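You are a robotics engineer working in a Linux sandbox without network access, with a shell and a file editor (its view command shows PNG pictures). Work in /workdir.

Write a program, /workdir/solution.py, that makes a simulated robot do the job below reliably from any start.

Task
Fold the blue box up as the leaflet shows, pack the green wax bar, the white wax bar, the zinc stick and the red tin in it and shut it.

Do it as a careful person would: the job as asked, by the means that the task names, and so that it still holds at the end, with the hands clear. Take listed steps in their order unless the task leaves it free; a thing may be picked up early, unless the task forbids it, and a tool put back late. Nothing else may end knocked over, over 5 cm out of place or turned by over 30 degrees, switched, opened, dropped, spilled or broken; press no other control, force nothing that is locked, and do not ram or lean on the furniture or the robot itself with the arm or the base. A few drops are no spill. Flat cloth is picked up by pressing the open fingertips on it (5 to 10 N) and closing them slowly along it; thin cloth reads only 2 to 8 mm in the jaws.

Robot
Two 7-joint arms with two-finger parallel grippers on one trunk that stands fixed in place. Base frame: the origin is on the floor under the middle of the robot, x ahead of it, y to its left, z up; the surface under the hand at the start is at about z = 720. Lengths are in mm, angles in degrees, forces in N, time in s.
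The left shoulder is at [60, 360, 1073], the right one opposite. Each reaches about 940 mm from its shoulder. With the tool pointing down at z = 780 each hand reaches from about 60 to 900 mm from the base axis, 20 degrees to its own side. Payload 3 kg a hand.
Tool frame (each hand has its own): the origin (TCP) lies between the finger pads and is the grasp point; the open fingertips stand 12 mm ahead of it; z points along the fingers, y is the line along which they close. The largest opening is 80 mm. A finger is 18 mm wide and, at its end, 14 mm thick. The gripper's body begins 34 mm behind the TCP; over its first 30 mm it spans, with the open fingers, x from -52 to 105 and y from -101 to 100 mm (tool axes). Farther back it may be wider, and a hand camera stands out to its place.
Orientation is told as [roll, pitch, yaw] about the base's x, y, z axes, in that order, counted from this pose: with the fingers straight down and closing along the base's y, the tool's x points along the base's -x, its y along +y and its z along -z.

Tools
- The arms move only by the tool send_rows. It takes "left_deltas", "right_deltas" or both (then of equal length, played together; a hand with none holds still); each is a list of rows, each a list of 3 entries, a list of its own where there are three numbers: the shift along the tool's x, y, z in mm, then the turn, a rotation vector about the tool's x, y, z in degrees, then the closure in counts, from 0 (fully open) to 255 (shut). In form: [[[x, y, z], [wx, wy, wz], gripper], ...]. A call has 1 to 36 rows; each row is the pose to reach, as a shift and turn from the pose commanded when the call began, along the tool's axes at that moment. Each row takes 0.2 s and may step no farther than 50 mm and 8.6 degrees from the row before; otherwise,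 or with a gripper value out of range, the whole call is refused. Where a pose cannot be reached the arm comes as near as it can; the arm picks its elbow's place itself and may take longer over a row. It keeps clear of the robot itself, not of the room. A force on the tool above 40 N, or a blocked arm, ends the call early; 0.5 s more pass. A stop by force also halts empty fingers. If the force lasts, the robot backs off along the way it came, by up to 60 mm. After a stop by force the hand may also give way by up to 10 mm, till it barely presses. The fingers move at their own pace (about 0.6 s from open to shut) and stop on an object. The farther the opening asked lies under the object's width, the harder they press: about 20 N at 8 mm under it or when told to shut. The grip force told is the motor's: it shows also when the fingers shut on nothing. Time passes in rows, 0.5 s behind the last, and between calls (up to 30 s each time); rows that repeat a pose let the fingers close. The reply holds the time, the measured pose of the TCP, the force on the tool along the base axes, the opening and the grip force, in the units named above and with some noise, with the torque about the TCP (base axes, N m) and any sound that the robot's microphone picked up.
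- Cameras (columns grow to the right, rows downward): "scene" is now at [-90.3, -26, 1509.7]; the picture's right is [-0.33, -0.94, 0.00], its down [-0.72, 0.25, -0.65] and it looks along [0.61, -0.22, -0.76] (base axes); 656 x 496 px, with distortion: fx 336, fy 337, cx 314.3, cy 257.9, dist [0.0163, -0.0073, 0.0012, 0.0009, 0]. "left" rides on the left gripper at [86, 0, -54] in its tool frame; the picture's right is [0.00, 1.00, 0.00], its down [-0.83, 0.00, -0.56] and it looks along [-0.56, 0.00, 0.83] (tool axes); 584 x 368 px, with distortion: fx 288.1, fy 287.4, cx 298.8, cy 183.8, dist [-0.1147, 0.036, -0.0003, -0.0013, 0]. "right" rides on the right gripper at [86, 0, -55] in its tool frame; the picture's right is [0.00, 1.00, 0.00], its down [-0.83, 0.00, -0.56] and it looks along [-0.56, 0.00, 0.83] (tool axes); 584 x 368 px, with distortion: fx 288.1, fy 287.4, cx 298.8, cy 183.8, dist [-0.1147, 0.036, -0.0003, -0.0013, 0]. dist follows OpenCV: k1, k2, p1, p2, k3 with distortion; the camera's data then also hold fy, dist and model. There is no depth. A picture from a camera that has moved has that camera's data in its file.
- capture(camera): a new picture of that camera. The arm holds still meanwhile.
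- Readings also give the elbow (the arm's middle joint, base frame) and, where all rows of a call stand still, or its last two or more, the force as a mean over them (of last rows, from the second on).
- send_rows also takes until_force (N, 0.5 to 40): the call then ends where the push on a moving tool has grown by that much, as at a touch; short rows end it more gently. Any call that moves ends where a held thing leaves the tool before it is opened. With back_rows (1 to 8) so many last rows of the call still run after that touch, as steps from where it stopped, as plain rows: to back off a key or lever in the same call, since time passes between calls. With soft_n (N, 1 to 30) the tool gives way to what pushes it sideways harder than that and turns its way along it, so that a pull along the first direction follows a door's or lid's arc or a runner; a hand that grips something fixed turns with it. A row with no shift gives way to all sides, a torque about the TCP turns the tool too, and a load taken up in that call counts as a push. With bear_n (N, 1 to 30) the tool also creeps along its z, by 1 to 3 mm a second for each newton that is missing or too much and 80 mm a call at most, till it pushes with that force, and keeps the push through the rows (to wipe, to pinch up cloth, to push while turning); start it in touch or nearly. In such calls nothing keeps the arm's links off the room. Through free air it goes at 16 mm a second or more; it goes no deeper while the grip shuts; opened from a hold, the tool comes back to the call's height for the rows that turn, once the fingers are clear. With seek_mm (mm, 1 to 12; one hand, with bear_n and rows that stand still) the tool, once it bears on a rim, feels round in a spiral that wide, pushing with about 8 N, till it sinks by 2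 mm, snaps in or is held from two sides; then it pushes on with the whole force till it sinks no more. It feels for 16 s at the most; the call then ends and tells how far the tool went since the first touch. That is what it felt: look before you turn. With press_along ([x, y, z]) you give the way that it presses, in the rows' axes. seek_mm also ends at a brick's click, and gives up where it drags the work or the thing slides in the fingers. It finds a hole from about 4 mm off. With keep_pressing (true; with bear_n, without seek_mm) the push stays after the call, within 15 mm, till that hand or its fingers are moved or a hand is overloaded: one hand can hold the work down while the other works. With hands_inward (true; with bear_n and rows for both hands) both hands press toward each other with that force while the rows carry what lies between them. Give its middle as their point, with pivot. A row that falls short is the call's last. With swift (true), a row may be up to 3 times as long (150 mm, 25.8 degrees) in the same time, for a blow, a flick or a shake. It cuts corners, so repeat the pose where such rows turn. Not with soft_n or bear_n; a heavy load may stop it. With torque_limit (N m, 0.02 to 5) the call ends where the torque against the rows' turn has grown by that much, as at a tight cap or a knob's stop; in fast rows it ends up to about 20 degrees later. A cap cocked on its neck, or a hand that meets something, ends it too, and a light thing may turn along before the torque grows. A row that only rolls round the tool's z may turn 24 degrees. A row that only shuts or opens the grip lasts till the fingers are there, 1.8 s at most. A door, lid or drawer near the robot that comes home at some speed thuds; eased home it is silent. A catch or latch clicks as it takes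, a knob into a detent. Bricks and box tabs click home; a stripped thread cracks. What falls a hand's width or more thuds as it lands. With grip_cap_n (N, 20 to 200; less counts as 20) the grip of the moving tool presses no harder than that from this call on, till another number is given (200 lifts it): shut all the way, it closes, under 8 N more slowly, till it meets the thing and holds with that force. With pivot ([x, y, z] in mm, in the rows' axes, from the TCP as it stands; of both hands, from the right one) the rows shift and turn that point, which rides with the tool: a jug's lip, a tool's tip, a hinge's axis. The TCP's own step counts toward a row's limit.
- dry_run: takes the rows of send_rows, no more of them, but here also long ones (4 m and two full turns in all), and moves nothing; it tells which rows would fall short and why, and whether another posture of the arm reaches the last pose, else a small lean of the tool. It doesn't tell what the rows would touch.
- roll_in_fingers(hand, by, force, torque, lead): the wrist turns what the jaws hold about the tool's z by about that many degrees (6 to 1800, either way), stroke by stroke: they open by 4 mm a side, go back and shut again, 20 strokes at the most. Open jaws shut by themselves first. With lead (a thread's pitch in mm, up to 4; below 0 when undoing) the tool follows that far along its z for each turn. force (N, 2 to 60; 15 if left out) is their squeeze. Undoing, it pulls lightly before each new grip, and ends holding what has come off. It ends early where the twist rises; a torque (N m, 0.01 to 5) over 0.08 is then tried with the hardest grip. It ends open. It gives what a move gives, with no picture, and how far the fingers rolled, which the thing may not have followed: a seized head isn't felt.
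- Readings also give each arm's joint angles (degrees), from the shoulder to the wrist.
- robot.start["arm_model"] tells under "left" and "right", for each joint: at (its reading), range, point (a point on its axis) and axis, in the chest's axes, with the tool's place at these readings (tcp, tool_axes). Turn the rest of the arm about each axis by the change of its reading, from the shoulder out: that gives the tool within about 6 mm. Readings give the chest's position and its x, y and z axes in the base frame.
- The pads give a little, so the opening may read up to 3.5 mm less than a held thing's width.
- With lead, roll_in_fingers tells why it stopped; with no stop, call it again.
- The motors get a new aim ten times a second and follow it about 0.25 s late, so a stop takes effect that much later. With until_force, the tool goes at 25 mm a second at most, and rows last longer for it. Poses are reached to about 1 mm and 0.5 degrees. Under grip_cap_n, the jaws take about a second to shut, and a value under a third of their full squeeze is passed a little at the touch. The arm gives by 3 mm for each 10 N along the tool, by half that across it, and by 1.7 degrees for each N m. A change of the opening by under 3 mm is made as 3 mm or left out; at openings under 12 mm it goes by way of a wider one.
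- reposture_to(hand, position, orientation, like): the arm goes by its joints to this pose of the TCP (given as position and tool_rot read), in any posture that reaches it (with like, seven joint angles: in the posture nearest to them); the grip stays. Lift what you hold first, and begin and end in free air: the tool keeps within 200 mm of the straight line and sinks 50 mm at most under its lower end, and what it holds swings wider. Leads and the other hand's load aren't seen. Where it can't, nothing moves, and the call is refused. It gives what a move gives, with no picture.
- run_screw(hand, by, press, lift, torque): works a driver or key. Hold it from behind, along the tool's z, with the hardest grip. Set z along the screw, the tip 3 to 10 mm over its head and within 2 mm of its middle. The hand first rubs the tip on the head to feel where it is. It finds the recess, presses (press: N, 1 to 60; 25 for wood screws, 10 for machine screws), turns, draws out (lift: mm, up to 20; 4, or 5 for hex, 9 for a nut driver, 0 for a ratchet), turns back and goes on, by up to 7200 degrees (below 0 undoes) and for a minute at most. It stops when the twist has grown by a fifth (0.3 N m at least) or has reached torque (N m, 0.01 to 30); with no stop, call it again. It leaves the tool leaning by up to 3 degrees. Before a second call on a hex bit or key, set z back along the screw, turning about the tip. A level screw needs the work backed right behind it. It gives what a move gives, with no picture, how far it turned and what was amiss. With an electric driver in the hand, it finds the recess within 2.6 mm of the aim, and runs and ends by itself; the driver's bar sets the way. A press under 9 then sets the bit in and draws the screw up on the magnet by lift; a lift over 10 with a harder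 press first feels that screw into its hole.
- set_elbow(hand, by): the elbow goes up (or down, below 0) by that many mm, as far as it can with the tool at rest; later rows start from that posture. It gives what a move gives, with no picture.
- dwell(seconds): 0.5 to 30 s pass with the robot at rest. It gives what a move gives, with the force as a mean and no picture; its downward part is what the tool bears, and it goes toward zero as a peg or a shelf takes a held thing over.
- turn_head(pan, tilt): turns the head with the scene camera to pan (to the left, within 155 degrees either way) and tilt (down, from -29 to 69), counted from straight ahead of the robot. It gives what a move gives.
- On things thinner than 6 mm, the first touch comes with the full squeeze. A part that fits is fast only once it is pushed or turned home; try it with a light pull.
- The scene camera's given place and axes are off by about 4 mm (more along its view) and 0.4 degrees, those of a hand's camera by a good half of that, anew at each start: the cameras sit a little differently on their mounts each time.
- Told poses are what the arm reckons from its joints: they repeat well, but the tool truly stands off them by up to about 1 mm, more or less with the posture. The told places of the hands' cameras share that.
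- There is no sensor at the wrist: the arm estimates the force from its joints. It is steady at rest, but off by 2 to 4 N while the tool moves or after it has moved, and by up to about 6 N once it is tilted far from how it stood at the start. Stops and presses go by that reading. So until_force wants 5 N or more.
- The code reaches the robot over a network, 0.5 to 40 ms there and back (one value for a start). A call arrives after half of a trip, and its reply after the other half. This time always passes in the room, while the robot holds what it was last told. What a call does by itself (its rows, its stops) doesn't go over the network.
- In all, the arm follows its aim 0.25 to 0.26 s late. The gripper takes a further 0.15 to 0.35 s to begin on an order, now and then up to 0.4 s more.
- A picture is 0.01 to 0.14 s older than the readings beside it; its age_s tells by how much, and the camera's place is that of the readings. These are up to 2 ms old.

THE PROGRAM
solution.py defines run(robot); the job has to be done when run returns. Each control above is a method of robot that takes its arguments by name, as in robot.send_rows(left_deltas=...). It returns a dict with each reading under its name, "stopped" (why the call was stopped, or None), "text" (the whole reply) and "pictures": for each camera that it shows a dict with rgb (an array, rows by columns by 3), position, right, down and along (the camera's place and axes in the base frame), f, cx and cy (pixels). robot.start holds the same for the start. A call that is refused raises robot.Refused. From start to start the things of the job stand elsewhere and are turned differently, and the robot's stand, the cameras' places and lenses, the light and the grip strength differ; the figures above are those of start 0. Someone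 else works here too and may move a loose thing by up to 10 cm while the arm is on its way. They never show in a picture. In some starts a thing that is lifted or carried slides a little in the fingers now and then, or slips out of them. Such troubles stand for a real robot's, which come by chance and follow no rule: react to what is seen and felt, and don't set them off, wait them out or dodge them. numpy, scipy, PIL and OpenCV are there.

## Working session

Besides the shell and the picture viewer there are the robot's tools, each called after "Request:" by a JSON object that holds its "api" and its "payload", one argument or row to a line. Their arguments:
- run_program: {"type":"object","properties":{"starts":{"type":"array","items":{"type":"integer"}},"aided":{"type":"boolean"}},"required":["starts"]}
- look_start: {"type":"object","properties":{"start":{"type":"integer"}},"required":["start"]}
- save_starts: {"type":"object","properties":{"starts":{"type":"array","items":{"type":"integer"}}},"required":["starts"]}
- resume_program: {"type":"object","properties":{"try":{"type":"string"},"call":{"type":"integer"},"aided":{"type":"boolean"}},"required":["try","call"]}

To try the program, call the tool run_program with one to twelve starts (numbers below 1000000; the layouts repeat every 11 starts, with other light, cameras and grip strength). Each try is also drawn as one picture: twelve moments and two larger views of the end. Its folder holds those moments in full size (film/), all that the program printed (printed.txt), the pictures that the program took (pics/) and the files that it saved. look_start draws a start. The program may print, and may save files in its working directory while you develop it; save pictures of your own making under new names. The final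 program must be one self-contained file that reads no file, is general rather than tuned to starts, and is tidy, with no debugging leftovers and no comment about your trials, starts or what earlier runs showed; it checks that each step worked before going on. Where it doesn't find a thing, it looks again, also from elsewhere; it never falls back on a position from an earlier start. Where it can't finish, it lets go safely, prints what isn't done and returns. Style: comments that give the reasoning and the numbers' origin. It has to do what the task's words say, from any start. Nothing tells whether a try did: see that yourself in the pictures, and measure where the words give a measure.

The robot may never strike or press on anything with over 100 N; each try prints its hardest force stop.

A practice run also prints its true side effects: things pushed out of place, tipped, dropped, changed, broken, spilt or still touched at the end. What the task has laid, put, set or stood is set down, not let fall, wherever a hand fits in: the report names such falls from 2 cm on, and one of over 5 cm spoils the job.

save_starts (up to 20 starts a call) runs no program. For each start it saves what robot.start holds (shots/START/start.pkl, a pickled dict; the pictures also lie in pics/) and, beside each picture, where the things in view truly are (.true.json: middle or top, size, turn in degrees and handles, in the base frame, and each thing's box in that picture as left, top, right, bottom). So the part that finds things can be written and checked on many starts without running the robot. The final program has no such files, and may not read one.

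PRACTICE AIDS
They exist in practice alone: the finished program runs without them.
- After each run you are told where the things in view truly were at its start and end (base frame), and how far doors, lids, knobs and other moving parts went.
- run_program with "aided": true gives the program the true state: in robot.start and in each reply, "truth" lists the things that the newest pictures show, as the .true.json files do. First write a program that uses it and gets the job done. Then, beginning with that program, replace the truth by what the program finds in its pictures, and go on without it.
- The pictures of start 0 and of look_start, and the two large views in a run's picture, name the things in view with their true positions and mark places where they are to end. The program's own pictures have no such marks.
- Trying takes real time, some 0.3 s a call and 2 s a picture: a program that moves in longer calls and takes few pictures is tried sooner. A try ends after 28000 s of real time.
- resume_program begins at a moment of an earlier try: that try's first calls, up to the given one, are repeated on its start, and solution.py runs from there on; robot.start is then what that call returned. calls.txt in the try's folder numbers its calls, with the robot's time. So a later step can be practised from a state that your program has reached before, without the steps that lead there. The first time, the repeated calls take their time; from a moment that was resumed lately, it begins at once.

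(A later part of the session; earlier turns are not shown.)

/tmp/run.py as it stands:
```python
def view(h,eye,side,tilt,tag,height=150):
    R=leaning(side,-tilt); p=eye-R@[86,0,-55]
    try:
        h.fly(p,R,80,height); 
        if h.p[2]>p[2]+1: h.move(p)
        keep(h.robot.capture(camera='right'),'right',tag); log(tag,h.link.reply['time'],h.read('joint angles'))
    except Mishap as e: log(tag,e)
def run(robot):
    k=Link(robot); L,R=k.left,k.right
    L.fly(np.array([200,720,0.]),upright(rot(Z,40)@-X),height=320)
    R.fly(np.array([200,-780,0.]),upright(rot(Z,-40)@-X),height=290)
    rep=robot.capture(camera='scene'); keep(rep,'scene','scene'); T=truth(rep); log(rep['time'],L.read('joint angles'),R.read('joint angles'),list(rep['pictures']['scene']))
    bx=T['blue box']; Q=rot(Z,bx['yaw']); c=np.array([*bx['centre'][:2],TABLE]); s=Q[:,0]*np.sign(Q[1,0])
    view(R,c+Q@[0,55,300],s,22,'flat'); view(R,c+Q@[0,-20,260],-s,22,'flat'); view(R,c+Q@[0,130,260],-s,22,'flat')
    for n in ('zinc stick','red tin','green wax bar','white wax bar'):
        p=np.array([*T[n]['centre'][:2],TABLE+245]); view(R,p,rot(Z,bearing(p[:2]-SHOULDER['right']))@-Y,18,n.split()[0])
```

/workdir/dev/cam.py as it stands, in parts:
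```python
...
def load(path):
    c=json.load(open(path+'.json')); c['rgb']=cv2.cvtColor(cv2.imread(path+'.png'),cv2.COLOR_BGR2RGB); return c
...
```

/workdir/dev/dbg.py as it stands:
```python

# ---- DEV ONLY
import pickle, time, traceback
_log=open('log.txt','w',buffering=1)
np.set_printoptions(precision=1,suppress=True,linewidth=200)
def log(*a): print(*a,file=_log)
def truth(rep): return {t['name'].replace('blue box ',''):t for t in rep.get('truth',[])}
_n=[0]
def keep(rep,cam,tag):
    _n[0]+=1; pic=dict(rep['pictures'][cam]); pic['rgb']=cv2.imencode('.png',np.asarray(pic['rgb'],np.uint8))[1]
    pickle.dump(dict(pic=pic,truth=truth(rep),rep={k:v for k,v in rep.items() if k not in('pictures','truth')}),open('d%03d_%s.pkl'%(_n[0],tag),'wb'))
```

```bash
cd /workdir; cat dev/base.py; cat dev/two.py; cat dev/roll.py; cat dev/lid.py
```

```text
import numpy as np, cv2, json, pickle
from scipy.spatial.transform import Rotation as Rot, Slerp
_log=open('log.txt','w',buffering=1)
def log(*a): print(*a,file=_log)
R0 = np.diag([-1.0, 1.0, -1.0])
def rpy2R(rpy): return Rot.from_euler('xyz', rpy, degrees=True).as_matrix() @ R0
def R2rpy(R): return Rot.from_matrix(R @ R0).as_euler('xyz', degrees=True)
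def unit(v):
    v=np.asarray(v,float); return v/np.linalg.norm(v)
def rot(axis,deg): return Rot.from_rotvec(unit(axis)*np.radians(deg)).as_matrix()
def frame(z,x=None,y=None):
    z=unit(z)
    if x is not None:
        y=unit(np.cross(z,x)); x=np.cross(y,z)
    else:
        x=unit(np.cross(y,z)); y=np.cross(z,x)
    return np.stack([x,y,z],1)
def cnt(w): return int(round(np.clip(255*(1-w/80),0,255)))
H=('left','right')
class Halt(Exception): pass
SH={'left':np.array([60,360.]),'right':np.array([60,-360.])}
class Bot:
    def __init__(s, robot):
        s.r=robot; s.last=robot.start; s.p={}; s.R={}; s.g={}
        for h in H:
            s.sync(h); w=s.last[h+'_gripper_width']; s.g[h]=255 if w<1.5 else cnt(w)
    def sync(s,h):
        s.p[h]=np.array(s.last[h+'_position'],float); s.R[h]=rpy2R(s.last[h+'_tool_rot'])
    def path(s,h,way,step=40,astep=8,hold=0,quiet=False,**kw):
        """way: list of (p,R,g)"""
        P=[];p0,R_0,g0=s.p[h],s.R[h],s.g[h]
        for w in way:
            p=np.asarray(w[0],float); R=w[1] if len(w)>1 and w[1] is not None else R_0; g=w[2] if len(w)>2 and w[2] is not None else g0
            rv=Rot.from_matrix(R_0.T@R).as_rotvec()
            n=int(max(1,np.ceil(np.linalg.norm(p-p0)/step),np.ceil(np.degrees(np.linalg.norm(rv))/astep)))
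            for i in range(1,n+1): P.append((p0+(p-p0)*i/n,R_0@Rot.from_rotvec(rv*i/n).as_matrix(),g))
            p0,R_0,g0=p,R,g
        P+=[P[-1]]*hold
        while P:
            Q,P=P[:36],P[36:]
            rows=[[(s.R[h].T@(p-s.p[h])).tolist(),Rot.from_matrix(s.R[h].T@R).as_rotvec(degrees=True).tolist(),g] for p,R,g in Q]
            rep=s.last=s.r.send_rows(**{h+'_deltas':rows},**kw)
            s.p[h],s.R[h],s.g[h]=Q[-1]
            err=np.array(rep[h+'_position'])-s.p[h]; ea=np.degrees(Rot.from_matrix(s.R[h].T@rpy2R(rep[h+'_tool_rot'])).magnitude())
            if not quiet: log('t%.1f'%rep['time'],h,np.round(s.p[h],1),'err',np.round(err,1),'%.1f'%ea,'F',rep[h+'_contact_force'],'w',rep[h+'_gripper_width'],s.extra(rep).replace('the force on the tool changed by as much as was asked; the commanded pose now lies on the row\'s line, as far along as the tool got','TOUCH').replace('(the readings are from after the stop)','')[:260])
            if rep['stopped'] or 'bear_n' in kw: s.sync(h)
            if 'out of reach' in rep['text']: log('REACH',h,np.round(s.p[h]),s.extra(rep)[:200]); raise Halt
            if rep['stopped']: break
        return rep
    def extra(s,rep):
        skip=('time','left_','right_','chest','head','left joints','right joints','stops so far')
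        return ' | '.join(l for l in rep['text'].split('\n') if not l.startswith(skip))
    def move(s,h,p,R=None,g=None,**kw): return s.path(h,[(p,R,g)],**kw)
    def truth(s,rep=None):
        return {t['name'].replace('blue box ',''):t for t in (rep or s.last).get('truth',[])}
    def angles(s,rep=None,all=False):
        T=s.truth(rep); b=T.get('blue box')
        N=['left side','right side','left front ear','right front ear','front wall','wall top','inner wall','left back ear','right back ear','back wall','lid','left lid wing','right lid wing','lid flap']
        A=['S','','FE','','F','','','BE','','B','L','W','','fl']; N+=[n for n,t in T.items() if 'now' in t and n not in N]; A+=N[len(A):]
        log('   box',b and '%d %d %d y%d t%d'%(*b['centre'],b['yaw'],b['tilt']),' '.join((a and '|'+a+' ')+('%.0f'%T[n]['now'] if n in T else '?') for a,n in zip(A,N)))
    def cap(s,c):
        rep=s.r.capture(camera=c); s.shot=rep; return rep
    def heading(s,h,p,R):
        """yaw of the tool, unwrapped into the span that the last joint covers"""
        d=p[:2]-SH[h]; mid=np.degrees(np.arctan2(d[1],d[0]))+(45 if h=='right' else -45)
        Q=R@R0; y=np.degrees(np.arctan2(Q[1,0]-Q[0,1],Q[0,0]+Q[1,1]))
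        return mid+(y-mid+180)%360-180,abs((y-mid+180)%360-180)
    def fly(s,h,p,R,g=None,z=850,swing=35):
        p0=s.p[h]; top=np.array([*p[:2],max(z,p[2])])
        if p0[2]<z-1 or g not in(None,s.g[h]): s.move(h,np.array([*p0[:2],max(z,p0[2])]),None,g,quiet=True)
        d=p[:2]-SH[h]; k=1 if h=='right' else -1; az=k*np.degrees(np.arctan2(d[1],d[0]))
        q=[az-swing,25,swing,120,-swing*.6,35,az-k*s.heading(h,p,R)[0]]; t0=s.last['time']
        s.last=s.r.reposture_to(hand=h,position=top.tolist(),orientation=R2rpy(R).tolist(),like=q); s.p[h],s.R[h]=top,R
        log('fly',h,np.round(top),'%.1fs'%(s.last['time']-t0),np.round(s.last[h+'_joint angles']),np.round(s.last[h+'_position']-top,1),s.extra(s.last))
        if p[2]<top[2]-.1: s.move(h,p,quiet=True)
def other(h): return 'left' if h=='right' else 'right'
def hold(b,h,p,cam,N=24,w=0,lean=0):
    t=np.radians(lean); R=frame(-Z*np.cos(t)-cam*np.sin(t),x=cam); p=p-R@[9*(lean>0),0,12]
    b.fly(h,p+70*Z,R,cnt(w),z=815); b.move(h,p+8*Z,hold=2,quiet=True); F0=np.array(b.last[h+'_contact_force'])
    b.move(h,p-2*Z,step=3,hold=2,quiet=True); press(b,h,N,F0)
def press(b,h,N,F0,n=3):
    for i in range(n):
        e=np.array([0,0,N])-(np.array(b.last[h+'_contact_force'])-F0)
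        if i and abs(e[2])<2.5 and np.linalg.norm(e[:2])<3.5: break
        b.move(h,b.p[h]-e*np.array([.3,.3,.42]),step=4,hold=2,quiet=True)
    log('hold',h,np.round(np.array(b.last[h+'_contact_force'])-F0,1)); b.angles()
def unhold(b,h,away):
    p=np.array(b.last[h+'_position']); b.move(h,p+4*Z,step=4,quiet=True); b.path(h,[(p+70*Z,),(p+110*Z+away,)],quiet=True)
def ear2(b,h,sx,sy,final=153,r=35,tilt=10,dwell=7):
    c,ex,ey=boxframe(b); A=-sx*ex; B=-sy*ey; O=c+sx*91.5*ex+sy*66.5*ey+1.5*Z
    def at(e,gap=0):
        tip=np.interp(e,[20,55,95,130],[16,22,29,26])
        t=np.radians(np.interp(e,[70,130],[tilt,0])); l=np.radians(np.interp(e,[0,30,90,140],[6,2,6,10])); m=A*np.cos(l)+Z*np.sin(l)
        R=frame(A*np.sin(t)-Z*np.cos(t),x=-A)
        pts=np.array([R@[sa*9,0,12-z]+hw*B for sa in(-1,1) for hw,z in((14,0),(14,15),(14+.65*max(0,23-tip),38-tip))])+(tip+12-1.5)*Z
        e=np.radians(e); d=-np.cos(e)*B+np.sin(e)*m; n=-np.sin(e)*B-np.cos(e)*m
        w=np.exp(-(pts@n)/2); k=w@pts/w.sum()
        q=O+np.linalg.solve([d,n,Z],[r-k@d,1.5+gap-np.min(pts@n),0]); q[2]=720+tip+12; return q,R
    b.fly(h,*at(-35,7),255,z=815)
    for E in (np.arange(-30,46,15),np.arange(60,101,10),np.linspace(110,final,4)):
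        b.path(h,[at(e) for e in E],step=8,hold=1,quiet=True)
    b.last=b.r.dwell(seconds=dwell); b.angles()
    b.path(h,[at(e) for e in np.arange(final-15,60,-15)],step=10,quiet=True)
    if sy<0: nudge(b,h,sx,sy)
def best(b,h,p,y):
    return min((frame(-Z,y=k*y) for k in(1,-1)),key=lambda R:b.heading(h,p,R)[1])
def carry(b,name,to,toy=None,h='right',floor=720,tips=12,room=12):
    t=b.truth()[name]; p=np.array([*t['centre'][:2],720+tips+12]); w=t['size'][1]
    R=best(b,h,p,rot(Z,t['yaw'])[:,1]); b.fly(h,p,R,cnt(min(80,w+24)))
    b.path(h,[(p,R,cnt(w-10))],hold=4,grip_cap_n=20,quiet=True); w=b.last[h+'_gripper_width']
    q=np.array([*to,floor+tips+12]); R=R if toy is None else best(b,h,q,toy)
    b.fly(h,q+8*Z,R); b.move(h,q,step=3,hold=1,quiet=True); b.path(h,[(q,R,cnt(w+room))],hold=3,quiet=True); b.move(h,q+80*Z,quiet=True)
    log(name,w,b.truth().get(name,{}).get('centre'))
def tow(b,sx,stations,h='right',lean=12):
    c,ex,ey=boxframe(b); y0=b.truth()['blue box']['yaw']; l=np.radians(lean); z=-Z*np.cos(l)-sx*ex*np.sin(l)
    p=c+sx*91.5*ex+1.5*Z-34*z; Rs=[frame(z,x=k*ey) for k in(1,-1)]
    at=lambda R,x,y,yaw:(np.array([x,y,720])+rot(Z,yaw-y0)@(p-c),rot(Z,yaw-y0)@R)
    R=min(Rs,key=lambda R:max(b.heading(h,*at(R,*s))[1] for s in [(*c[:2],y0)]+stations))
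    b.fly(h,p-25*z,R,cnt(26)); b.move(h,p,step=10,quiet=True); b.path(h,[(p,R,255)],hold=4,grip_cap_n=20); b.angles()
    way=[]; s0=np.array([*c[:2],y0])
    for s in stations:
        way+=[at(R,*(s0+(np.array(s)-s0)*i/12)) for i in range(1,13)]; s0=np.array(s)
    b.path(h,way,step=15,astep=5,hold=2); b.angles()
    b.path(h,[(b.p[h],None,cnt(26))],hold=3,quiet=True); b.move(h,b.p[h]-60*b.R[h][:,2],quiet=True); b.angles()
def vice(b,h,name,hinge,out,L,D,final,cam=None,**kw):
    p=hinge+110*Z
    cam=cam or min((1,-1),key=lambda k:b.heading(h,p,frame(-Z,y=-k*out))[1])
    b.fly(h,p,frame(-Z,y=-cam*out),z=830)
    return crease(b,name,hinge,out,L,D,cam,final,h=h,**kw)
def nudge(b,h,sx,sy=-1):
    c,ex,ey=boxframe(b); A=-sx*ex; B=-sy*ey; O=c+sx*91.5*ex+sy*66.5*ey-8*B+12*Z; R=frame(-Z,x=-A)
    p=b.p[h].copy(); p[2]=max(p[2],790)
    b.path(h,[(p,None,255),(O+17*A+58*Z,R)],quiet=True)
    b.path(h,[(O+r*A+z*Z,R) for r,z in ((17,48),(22,43),(30,37),(30,37))],step=6,quiet=True); b.angles()
    b.path(h,[(O+26*A+44*Z,),(O+26*A+70*Z,)],quiet=True); b.angles()
def scoop(b,h,hinge,out,L,a0,a1,cam,name=None,dwell=9,N=0):
    """shut fingers push a lifted panel over; the other hand holds the blank"""
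    hinge=hinge+1.5*Z; du=0
    def at(a,back=0):
        t=np.radians(np.interp(a,[10,30,100,130],[4,10,10,0])); y=-out*np.cos(t)+Z*np.sin(t); z=-out*np.sin(t)-Z*np.cos(t); c,s=np.cos(np.radians(a)),np.sin(np.radians(a))
        if a<=80: u,v=2-L*c+du*np.interp(a,[a0+20,a0+45],[1,0]),max(2.5,L*s-np.interp(a,[12,25,40,60,80],[6,7,8,10.5,13.5]))
        else: r=L-np.interp(a,[95,130],[14,9]); u,v=-r*c-.5*s,r*s-1.5*c
        return hinge-(u-back)*out+v*Z-14*y-12*z,frame(z,x=cam),255
    b.fly(h,*at(a0,11),z=815); b.path(h,[at(a0,11)],quiet=True); F0=np.array(b.last[h+'_contact_force'])
    F=lambda:np.array(b.last[h+'_contact_force'])-F0
    for i in range(4 if a0<30 else 0):
        b.path(h,[at(a0)],step=6,hold=2,quiet=True); f=F()@out; log('   touch',du,f)
        if 3.5<f<11: break
        du+=(7-f)*.33
    A=np.linspace(a0,a1,int((a1-a0)/9)+2)[1:]
    for part in np.array_split(A,3):
        b.path(h,[at(a) for a in part],step=6,hold=1,quiet=True); log('   scoop',round(part[-1]),np.round([F()@out,F()[2]]),b.truth().get(name,{}).get('now'),b.last['stopped'] or '')
    n=out*np.sin(np.radians(a1))-Z*np.cos(np.radians(a1))
    goal=b.p[h].copy()
    for i in range(6 if N else 0):
        err=np.array(b.last[h+'_position'])-goal; f=F()@n
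        log('   push',round(f),np.round([-err@out,err[2]],1),b.truth().get(name,{}).get('now'))
        if err@n<.5: break
        b.move(h,b.p[h]-n*min(1.5*err@n,(N-f)*.33),hold=7,quiet=True)
    b.last=b.r.dwell(seconds=dwell); log('   dwell',b.truth().get(name,{}).get('now'))
    b.path(h,[at(a) for a in np.arange(a1-15,60,-15)]+[at(60,8)],step=10,quiet=True); b.move(h,b.p[h]+50*Z,quiet=True); b.angles()
def cup(c,ex,ey,x,cam):
    def pose(u,v,t,w,g=None):
        t=np.radians(t); y=ey*np.cos(t)+Z*np.sin(t); z=ey*np.sin(t)-Z*np.cos(t)
        return c+x*ex+(u-69)*ey+(v+1.5)*Z-12*z+w/2*y,frame(z,x=cam),cnt(w if g is None else g)
    return pose
def roll(b,h,sx,held=False):
    c,ex,ey=boxframe(b); o=other(h)
    if not held: hold(b,o,c+45*ey+3*Z,ey,N=24,w=50,lean=16)
    c,ex,ey=boxframe(b); P=cup(c,ex,ey,0,sx*ex); du=0
    def C(u,v,t,w=0): return (u+du-(w+14)*np.cos(np.radians(t)),v-(w+14)*np.sin(np.radians(t)),t,w)
    def A(r,a,t,w=0): return C(-r*np.cos(np.radians(a)),r*np.sin(np.radians(a)),t,w)
    def go(K,**kw): b.path(h,[P(*k) for k in K],step=6,astep=4,hold=1,quiet=True,**kw); log(np.round(K[-1]),np.round((b.last[h+'_contact_force']-F0)@np.stack([ex,ey,Z],1)),b.last[h+'_gripper_width'],b.extra(b.last)); b.angles()
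    b.fly(h,*P(*C(-92,2.5,4)),z=815); F0=np.array(b.last[h+'_contact_force'])
    for i in range(4):
        go([C(-81,2.5,4)]*2); f=(F0-b.last[h+'_contact_force'])@ey
        if 4<f<11: break
        du+=(7-f)*.33
    go([A(79.5,6,11),A(78,12,19),A(75,22,28)]); du=0
    go([A(72,35,35),A(70,50,37)]); go([A(68,65,37),A(67,80,37),A(66,92,37)])
    go([A(66,92,37,w) for w in(7,14,21,28,35,35)])
    go([A(66,110,37,35)]); go([(-9,31,33,35)]); go([(-6,30,25,35)])
    unhold(b,o,100*ey)
    for k in ((-5,29,14,35),(-4,26,5,32),(-2,23,0,27),(-2,20,0,21),(-2,16,0,15)): 
        go([k,k],grip_cap_n=40)
        if b.last[h+'_contact_force'][2]-F0[2]>27: raise Halt
    b.path(h,[P(-1.5,14,0,10,0)],hold=6); b.angles(); log(b.last[h+'_gripper_force'])
    b.last=b.r.dwell(seconds=8); b.angles()
    b.path(h,[P(-1.5,14,0,10,60)],hold=6); b.angles()
    b.move(h,b.p[h]+90*Z); b.angles()
def fold(b,h,name,hinge,out,L,final,camdir,first=36,N=26,dwell=7,push=19,a0=0):
    cam=1 if frame(-Z,y=-out)[:,0]@camdir>0 else -1
    b.fly(h,hinge+110*Z,frame(-Z,x=camdir),z=830)
    v=Vice(b,[name],hinge,out,75-L,cam,h); log(name)
    if a0<12:
        v.seat(L,N+2); v.bite(L,0,0,12); v.null(N,.6,3)
        w,t=v.stroke(L,0,0,first,2.4,0,'s1')
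        b.last=b.r.dwell(seconds=5)
        a=np.degrees(np.arcsin((v.tips()[1][2]-720)/L)); a0=.5*a-2; d0=min(9,L*np.sin(np.radians(a0))-1.5)
        v.reseat(L,d0,a0,75-L,N,w,t)
    else:
        d0=min(11,L*np.sin(np.radians(a0))-1.5); w,t=stroke_pose(L,v.D,d0,a0); w=min(80,w+7)
        v.go([(*v.pose(w,t,60),cnt(w)),v.pose(w,t,6)],hold=3); v.F0=np.array(b.last[h+'_contact_force'])
        way=[v.pose(w,t,-1)]; v.off=-6*Z; v.go(way+[v.pose(w,t)],step=3,hold=2); v.bear(N,w,t)
    dd=lambda a:np.interp(a,[58,85,115,140],[d0,11,11,8])
    if a0<50:
        v.bite(L,d0,a0,10); v.null(N-1,.6,3); v.stroke(L,d0,a0,58,3,5,'s2',N)
    w,t=v.stroke(L,dd,max(a0,58),min(final,143),4.1,5,'s2',N)
    for i in range(8 if final>143 else 0):
        v.rebase(); tip=v.tips()[1]; be=np.radians(180-final); w=meas(b,h)[2]
        e=tip[2]-720-(1.5+1.5/np.cos(be)-(tip-v.hinge)@out*np.tan(be))
        if e<.4: break
        t-=np.degrees(min(e,2.5)/(w+14)); v.null(push,.7,3); v.go([v.pose(w,t)],'push',hold=3)
    b.last=b.r.dwell(seconds=dwell); wo,to=stroke_pose(L,v.D,11,.55*final); v.null(12)
    way=[(*v.pose(*stroke_pose(L,v.D,11,a)),cnt(stroke_pose(L,v.D,11,a-12)[0])) for a in np.arange(min(final,143)-6,.55*final,-12)]
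    v.go(way,step=4,hold=2); w,t=meas(b,h)[2],stroke_pose(L,v.D,11,.55*final+6)[1]; v.leave(w,t,w+10); b.angles()
def raise_lid(b,h='right',sx=1):
    c,ex,ey=boxframe(b)
    def at(B,L,up=0,g=None):
        Q=rot(ex,B+L); o=c+69*ey+1.5*Z+39*rot(ex,B)@ey
        R=rot(ex,-42)@frame(-Z,x=-ey)
        return o+Q@(sx*87*ex+98*ey+22*Z-up*R[:,2]),Q@R,g
    b.fly(h,*at(0,0,30,cnt(24)),z=830); b.path(h,[at(0,0)],step=10,quiet=True); b.path(h,[at(0,0,0,255)],hold=4,grip_cap_n=30); b.angles()
    for K in ([(B,0) for B in range(6,43,6)],[(50,-3),(58,-6),(66,-9)],[(74,-11),(82,-12),(90,-12)]):
        b.path(h,[at(*k) for k in K],step=20,hold=1); b.angles()
    b.last=b.r.dwell(seconds=5)
    b.path(h,[at(*k) for k in ((80,-9),(70,-5),(60,-2))],step=20,hold=1); b.path(h,[at(60,-2,0,cnt(24))],hold=3,quiet=True)
    b.path(h,[at(60,-2,80)],quiet=True); b.angles()
def put(b,name,to,cam,along=False,h='right',tips=11,room=6,tilt=0):
    b.cap('scene'); t=b.truth(b.shot).get(name) or KNOWN[name]; p=np.array([*t['centre'][:2],720+tips+5]); w=t['size'][0 if along else 1]
    T=rot([0,1,0],tilt)
    R=best(b,h,p,rot(Z,t['yaw'])[:,0 if along else 1])@T; p=p-7*R[:,2]; b.fly(h,p,R,cnt(min(80,w+24)),z=900)
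    b.path(h,[(p,R,cnt(w-10))],hold=4,grip_cap_n=20,quiet=True); w=b.last[h+'_gripper_width']
    R=frame(-Z,x=cam)@T; q=np.array([*to[:2],723+tips+5])-7*R[:,2]
    b.fly(h,q+45*Z,R,z=900); b.move(h,q,step=6,hold=1); b.path(h,[(q,R,cnt(w+room))],hold=3,quiet=True); b.move(h,q+150*Z,quiet=True)
    log(name,w,b.truth().get(name,{}).get('centre'))
def shut(b,B0,h='right',f0=60):
    c,ex,ey=boxframe(b); M=np.stack([ex,ey,Z],1)
    def left(y,z,lean):
        R=rot(ex,lean)@frame(-Z,x=-ey); return c+y*ey+22*ex+z*Z-R@[-9,0,12],R,0
    b.fly('left',*left(-86,37,36),z=830); b.path('left',[left(-70,37,36)],step=5)
    def at(th,back=0,d=None,t=None):
        L=max(np.interp(th,[B0,B0+40],[0,7]),th-90); B=th-L; t=t or np.interp(th,[164,180],[30,16]); Q=rot(ex,th)
        R=rot(ex,-t)@frame(-Z,x=ex); fw=rot(ex,-t)@-ey
        C=c+69*ey+1.5*Z+39*rot(ex,B)@ey+Q@(128*ey-(1.5+back)*Z)-22*ex
        K=C-np.interp(th,[60,100,150],[14,18,46])*rot(ex,max(th,90-t))@ey-14*fw
        if th>180-t: K=C-(d or 60)*Q@ey
        return K-40*fw-12*R[:,2],R,0
    b.fly(h,*at(B0,18),z=900); F0=np.array(b.last[h+'_contact_force'])
    def rep(tag):
        log(tag,*[np.round((np.array(b.last[k+'_position'])+rpy2R(b.last[k+'_tool_rot'])@q-c)@M,1) for k,q in(('right',[0,-40,12]),('left',[-9,0,12]))],np.round((b.last[h+'_contact_force']-F0)@M),np.round(b.last['left_contact_force']@M),b.extra(b.last)); b.angles()
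        if b.last['stopped']: raise Halt
    def go(A,**k): b.path(h,[at(a,**k) for a in A],step=15,hold=1,quiet=True); rep(A[-1])
    def tight(th):
        t=np.radians(np.interp(th,[164,180],[30,16])); return at(th,d=128-(69-(71-80*np.cos(t)))/np.cos(np.radians(180-th)))
    go(np.linspace(B0,70,6)); go([80,90,100]); go([110,120,130]); go([140,150,157,163.5])
    b.path(h,[tight(163.5)],step=3,hold=1,quiet=True); rep('tight')
    b.path('left',[left(-88,40,36),left(-84,49,15),left(-76,49,15)],step=8,quiet=True); rep('ready'); b.cap('left')
    for k in ((-70,47.5),(-63,45),(-56,44.5)): b.path('left',[left(*k,15)],step=3,hold=1,quiet=True); rep('tuck')
    for A in ([165,167],[169,171]): b.path(h,[tight(a) for a in A],step=3,hold=1,quiet=True); rep(A[-1])
    b.path('left',[left(-80,46,15),left(-110,50,30)],step=8,quiet=True); rep('away')
    for A in ([174,177],[180,183]): b.path(h,[tight(a) for a in A],step=3,hold=1,quiet=True); rep(A[-1])
    b.last=b.r.dwell(seconds=8); b.angles()
    b.move(h,b.p[h]+15*Z+3*ey,step=3); b.angles(); b.move(h,b.p[h]+100*Z+60*ey,step=15); b.angles()
def fold_until(b,name,where,L,final,cam,lo):
    for i in range(4):
        b.cap('right'); c,ex,ey=boxframe(b); a=b.truth(b.shot).get(name,{}).get('now',0); log(name,'at',a)
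        if a>=lo: return
        M=np.stack([ex,ey],1)
        try: fold(b,'right',name,c+M@where[0],M@where[1],L,final,M@cam,a0=a)
        except Slip: b.move('right',b.p['right']+8*Z,quiet=True); b.move('right',b.p['right']+80*Z,quiet=True)
    raise Halt
```

```bash
cd /workdir; for r in 054 057 058 066; do echo "=== $r"; awk '/^def run/,0' runs/${r}_start7/solution.py; done; cat dev/cam.py dev/kin.py dev/last.sh dev/short.sh dev/s2.sh
```

```text
=== 054
def run(robot):
  try:
    b=Bot(robot)
    b.cap('scene'); c,ex,ey=boxframe(b)
    b.fly('right',c+200*ey+130*Z,b.R['right'])
    hold(b,'left',c-95*ey+3*Z,-ey,N=24,w=40,lean=12)
    for sx,n in ((-1,'left side'),(1,'right side')):
        c,ex,ey=boxframe(b); scoop(b,'right',c+sx*91.5*ex+35*ey,sx*ex,39,min(60,b.truth().get(n,{'now':70})['now']),153,ey,n,N=26,dwell=7)
    unhold(b,'left',-100*ey)
    b.cap('scene'); c,ex,ey=boxframe(b)
    hold(b,'right',c+135*ey+3*Z,ey,N=22,w=80,lean=15)
    for sx in (-1,1): ear2(b,"left",sx,-1)
    unhold(b,'right',100*ey)
    b.cap('scene'); c,ex,ey=boxframe(b)
    if not vice(b,'left','inner wall',c-110.5*ey,-ey,42,33,122,cam=-1,names=['front wall','wall top','inner wall'],first=42,then=[]): return
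    b.move('left',c-170*ey+110*Z,quiet=True)
    b.cap('scene'); roll(b,'left',1)
    b.cap('scene'); b.angles()
  except Halt: pass
=== 057
def run(robot):
  try:
    b=Bot(robot); c,ex,ey=boxframe(b); h='left'; c=c+1.5*ey
    P=cup(c,ex,ey,0,ex); F0=np.zeros(3)
    def go(K,**kw):
        b.path(h,[P(*k) for k in K],step=6,astep=4,quiet=True,**kw)
        p=np.array(b.last[h+'_position'])
        log(np.round(K[-1]),'v%.1f'%(p[2]-733.5),np.round((b.last[h+'_contact_force']-F0)@np.stack([ex,ey,Z],1)),b.last[h+'_gripper_width'],b.last[h+'_gripper_force'],b.extra(b.last)); b.angles()
    for k in ((-2,21,0,32),(-2,15,0,32),(-2,10,0,32),(-2,8,0,32)): go([k],hold=2)
    go([(-2,8,0,28,24),(-2,8,0,26,24),(-2,8,0,24,24)],hold=2,grip_cap_n=60)
    go([(-2,8,0,22,18),(-2,8,0,20,18),(-2,8,0,18,18)],hold=2,grip_cap_n=60)
    go([(-2,8,0,16,12),(-2,8,0,14,12)],hold=3,grip_cap_n=60)
    go([(-2,8,0,12,0),(-2,8,0,11,0)],hold=5,grip_cap_n=60)
    b.cap('scene');b.cap('left')
    go([(-2,8,0,11,60)],hold=6)
    b.move(h,b.p[h]+90*Z); b.angles()
    b.cap('scene'); b.angles()
  except Halt: pass
=== 058
def run(robot):
  try:
    b=Bot(robot); c,ex,ey=boxframe(b); h='left'
    top=np.array([*b.p[h][:2],720+42.5])
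    hold(b,h,top,-ey,N=24,w=80,lean=38); log(b.extra(b.last))
    b.cap('scene')
    ear2(b,'right',1,1); ear2(b,'right',-1,1)
    b.cap('scene')
    for sx,n in ((1,'right'),(-1,'left')):
        c,ex,ey=boxframe(b); fold(b,'right',n+' lid wing',c+sx*87*ex+175*ey,sx*ex,31,157,ey)
    c,ex,ey=boxframe(b); fold(b,'right','lid flap',c+236*ey,ey,30,150,ex)
    b.cap('scene'); b.angles()
  except (Halt,Slip): pass
=== 066
def run(robot):
  try:
    b=Bot(robot); h='right'
    b.move(h,b.p[h]+90*Z)
    fold_until(b,'left lid wing',((-87,175),(-1,0)),31,158,(0,1),89)
    c,ex,ey=boxframe(b); fold(b,'right','right lid wing',c+87*ex+175*ey,ex,31,158,ey,a0=85)
    fold_until(b,'lid flap',((0,236),(0,1)),30,104,(1,0),52)
    b.cap('scene'); b.angles()
    log(b.last['left_contact_force']); press(b,'left',22,np.zeros(3)); raise_lid(b); c,ex,ey=boxframe(b)
    unhold(b,'left',-150*ey)
    put(b,'green wax bar',c-42*ex-11*ey,ey); put(b,'white wax bar',c+42*ex-11*ey,ey)
    p=c-11*ey+27*Z; b.path(h,[(p+40*Z,None,255)],hold=6,grip_cap_n=200); b.move(h,p,step=10); b.path(h,[(p,None,cnt(w)) for w in(8,14,20,26,32)],hold=2); b.path(h,[(p,None,cnt(20))]*2+[(p+150*Z,)],quiet=True)
    put(b,'zinc stick',c+46*ey,ey,along=True,tilt=15); put(b,'red tin',c-11*ey,ex)
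    b.move(h,b.p[h]+250*ey); b.cap('scene'); log('SHUT')
    shut(b,b.truth()['back wall']['now'])
    b.last=b.r.dwell(seconds=15); b.cap('scene'); b.angles()
  except (Halt,Slip): pass
import numpy as np, cv2, json
def load(path):
    c=json.load(open(path+'.json')); c['rgb']=cv2.cvtColor(cv2.imread(path+'.png'),cv2.COLOR_BGR2RGB); return c
def project(c,P):
    P=np.asarray(P,float); d=P-np.asarray(c['position'])
    z=d@np.asarray(c['along']); x=d@np.asarray(c['right'])/z; y=d@np.asarray(c['down'])/z
    k1,k2,p1,p2,k3=c['dist']; r2=x*x+y*y; k=1+k1*r2+k2*r2**2+k3*r2**3
    xd=x*k+2*p1*x*y+p2*(r2+2*x*x); yd=y*k+p1*(r2+2*y*y)+2*p2*x*y
    return np.stack([c['f']*xd+c['cx'],c['fy']*yd+c['cy']],-1)
def ortho(c,o,ex,ey,xr,yr,res):
    xs=np.arange(xr[0],xr[1],res); ys=np.arange(yr[1],yr[0],-res)
    X,Y=np.meshgrid(xs,ys)
    P=np.asarray(o)+X[...,None]*np.asarray(ex)+Y[...,None]*np.asarray(ey)
    uv=project(c,P).astype(np.float32)
    return cv2.remap(c['rgb'],uv[...,0],uv[...,1],cv2.INTER_CUBIC)
import numpy as np, pickle
from scipy.spatial.transform import Rotation as Rot
_m=pickle.load(open('/workdir/shots/0/start.pkl','rb'))['arm_model']
CH=np.array([0,0,1073.])
def _rod(a,t):
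    K=np.array([[0,-a[2],a[1]],[a[2],0,-a[0]],[-a[1],a[0],0]]); return np.eye(3)+np.sin(t)*K+(1-np.cos(t))*K@K
class Arm:
    def __init__(s,h,m=None):
        m=(m or _m)[h]; s.at=np.array(m['at']); s.lo,s.hi=np.array(m['range']).T
        s.pt=np.array(m['point'])+CH; s.ax=np.array(m['axis']); s.ax/=np.linalg.norm(s.ax,axis=1)[:,None]
        s.tcp=np.array(m['tcp'])+CH; s.Rt=np.array(m['tool_axes']).T
    def fk(s,q):
        R=np.eye(3); t=np.zeros(3); P=[];A=[]
        for i in range(7):
            P.append(R@s.pt[i]+t); A.append(R@s.ax[i])
            r=_rod(s.ax[i],np.radians(q[i]-s.at[i])); t=t+R@(s.pt[i]-r@s.pt[i]); R=R@r
        return R@s.tcp+t,R@s.Rt,np.array(P),np.array(A)
    def ik(s,p,R,q,it=40):
        q=np.array(q,float)
        for _ in range(it):
            p0,R0,P,A=s.fk(q)
            e=np.r_[(p-p0)/300,Rot.from_matrix(R@R0.T).as_rotvec()]
            if np.linalg.norm(e)<1e-3: break
            J=np.vstack([np.cross(A,p0-P).T/300,A.T])
            for k in range(3):
                dq=np.degrees(J.T@np.linalg.solve(J@J.T+2e-3*np.eye(6),e))
                bad=((q<=s.lo)&(dq<0))|((q>=s.hi)&(dq>0))
                if not bad.any(): break
                J[:,bad]=0
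            q=np.clip(q+dq*min(1,15/max(np.abs(dq).max(),1e-9)),s.lo,s.hi)
        return q,np.linalg.norm(e[:3])*300,np.degrees(np.linalg.norm(e[3:]))
#!/bin/bash
d=$(ls -d /workdir/runs/*/ | tail -1); cat $d/log.txt | cut -c1-${1:-240}
#!/bin/bash
/workdir/dev/last.sh ${1:-170} | grep -v '^fly' | sed "s/${2:-|BE.*}//" | tr '\n' '@' | sed 's/@   box/ ;/g' | tr '@' '\n' | tr -s ' '
#!/bin/bash
/workdir/dev/last.sh 200 | sed 's/|S.*|BE /|BE /; s/D[0-9.]* \[[^]]*\]//' | grep -v '^fly\|^t[0-9]\|^s1\|^lifted\|^end' | tr '\n' '@' | sed 's/@   box/ ;/g' | tr '@' '\n' | tr -s ' '; date
```

```bash
cd /workdir; sed -i "s/log(rep\['time'\],/log(k.reply['time'],/" /tmp/run.py; cat src/1_head.py src/2_arm.py dev/dbg.py /tmp/run.py > solution.py; python3 -m py_compile solution.py; python3 - <<'E'
import pickle,cv2,numpy as np,glob
ims=[]
for f in sorted(glob.glob('runs/067_*/d001_scene.pkl')):
    d=pickle.load(open(f,'rb')); im=cv2.imdecode(d['pic']['rgb'],1); ims.append(im[...,::-1]); print(f,[k for k in d['pic']],list(d['truth'])[:30])
ims.append(ims[0]*0);ims.append(ims[0]*0)
cv2.imwrite('/tmp/a.png',np.vstack([np.hstack(ims[i:i+3]) for i in (0,3,6)]))
print(d['truth']['blue box'],d['truth']['zinc stick'],d['truth']['red tin'],d['truth']['lid'])
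E
```

```text
runs/067_start0/d001_scene.pkl ['position', 'right', 'down', 'along', 'f', 'cx', 'cy', 'fy', 'dist', 'model', 'age_s', 'rgb'] ['blue box', 'green wax bar', 'inside', 'white wax bar', 'zinc stick', 'red tin']
runs/067_start1/d001_scene.pkl ['position', 'right', 'down', 'along', 'f', 'cx', 'cy', 'fy', 'dist', 'model', 'age_s', 'rgb'] ['blue box', 'green wax bar', 'inside', 'white wax bar', 'zinc stick', 'red tin']
runs/067_start10/d001_scene.pkl ['position', 'right', 'down', 'along', 'f', 'cx', 'cy', 'fy', 'dist', 'model', 'age_s', 'rgb'] ['blue box', 'green wax bar', 'inside', 'white wax bar', 'zinc stick', 'red tin']
runs/067_start2/d001_scene.pkl ['position', 'right', 'down', 'along', 'f', 'cx', 'cy', 'fy', 'dist', 'model', 'age_s', 'rgb'] ['blue box', 'green wax bar', 'inside', 'white wax bar', 'zinc stick', 'red tin']
runs/067_start4/d001_scene.pkl ['position', 'right', 'down', 'along', 'f', 'cx', 'cy', 'fy', 'dist', 'model', 'age_s', 'rgb'] ['blue box', 'green wax bar', 'inside', 'white wax bar', 'zinc stick', 'red tin', 'right front ear', 'right side']
runs/067_start5/d001_scene.pkl ['position', 'right', 'down', 'along', 'f', 'cx', 'cy', 'fy', 'dist', 'model', 'age_s', 'rgb'] ['blue box', 'green wax bar', 'inside', 'white wax bar', 'zinc stick', 'red tin']
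runs/067_start9/d001_scene.pkl ['position', 'right', 'down', 'along', 'f', 'cx', 'cy', 'fy', 'dist', 'model', 'age_s', 'rgb'] ['blue box', 'green wax bar', 'inside', 'white wax bar', 'zinc stick', 'red tin', 'inner wall', 'right front ear', 'wall top', 'front wall']Traceback (most recent call last):
  File "<stdin>", line 7, in <module>
KeyError: 'lid'
```

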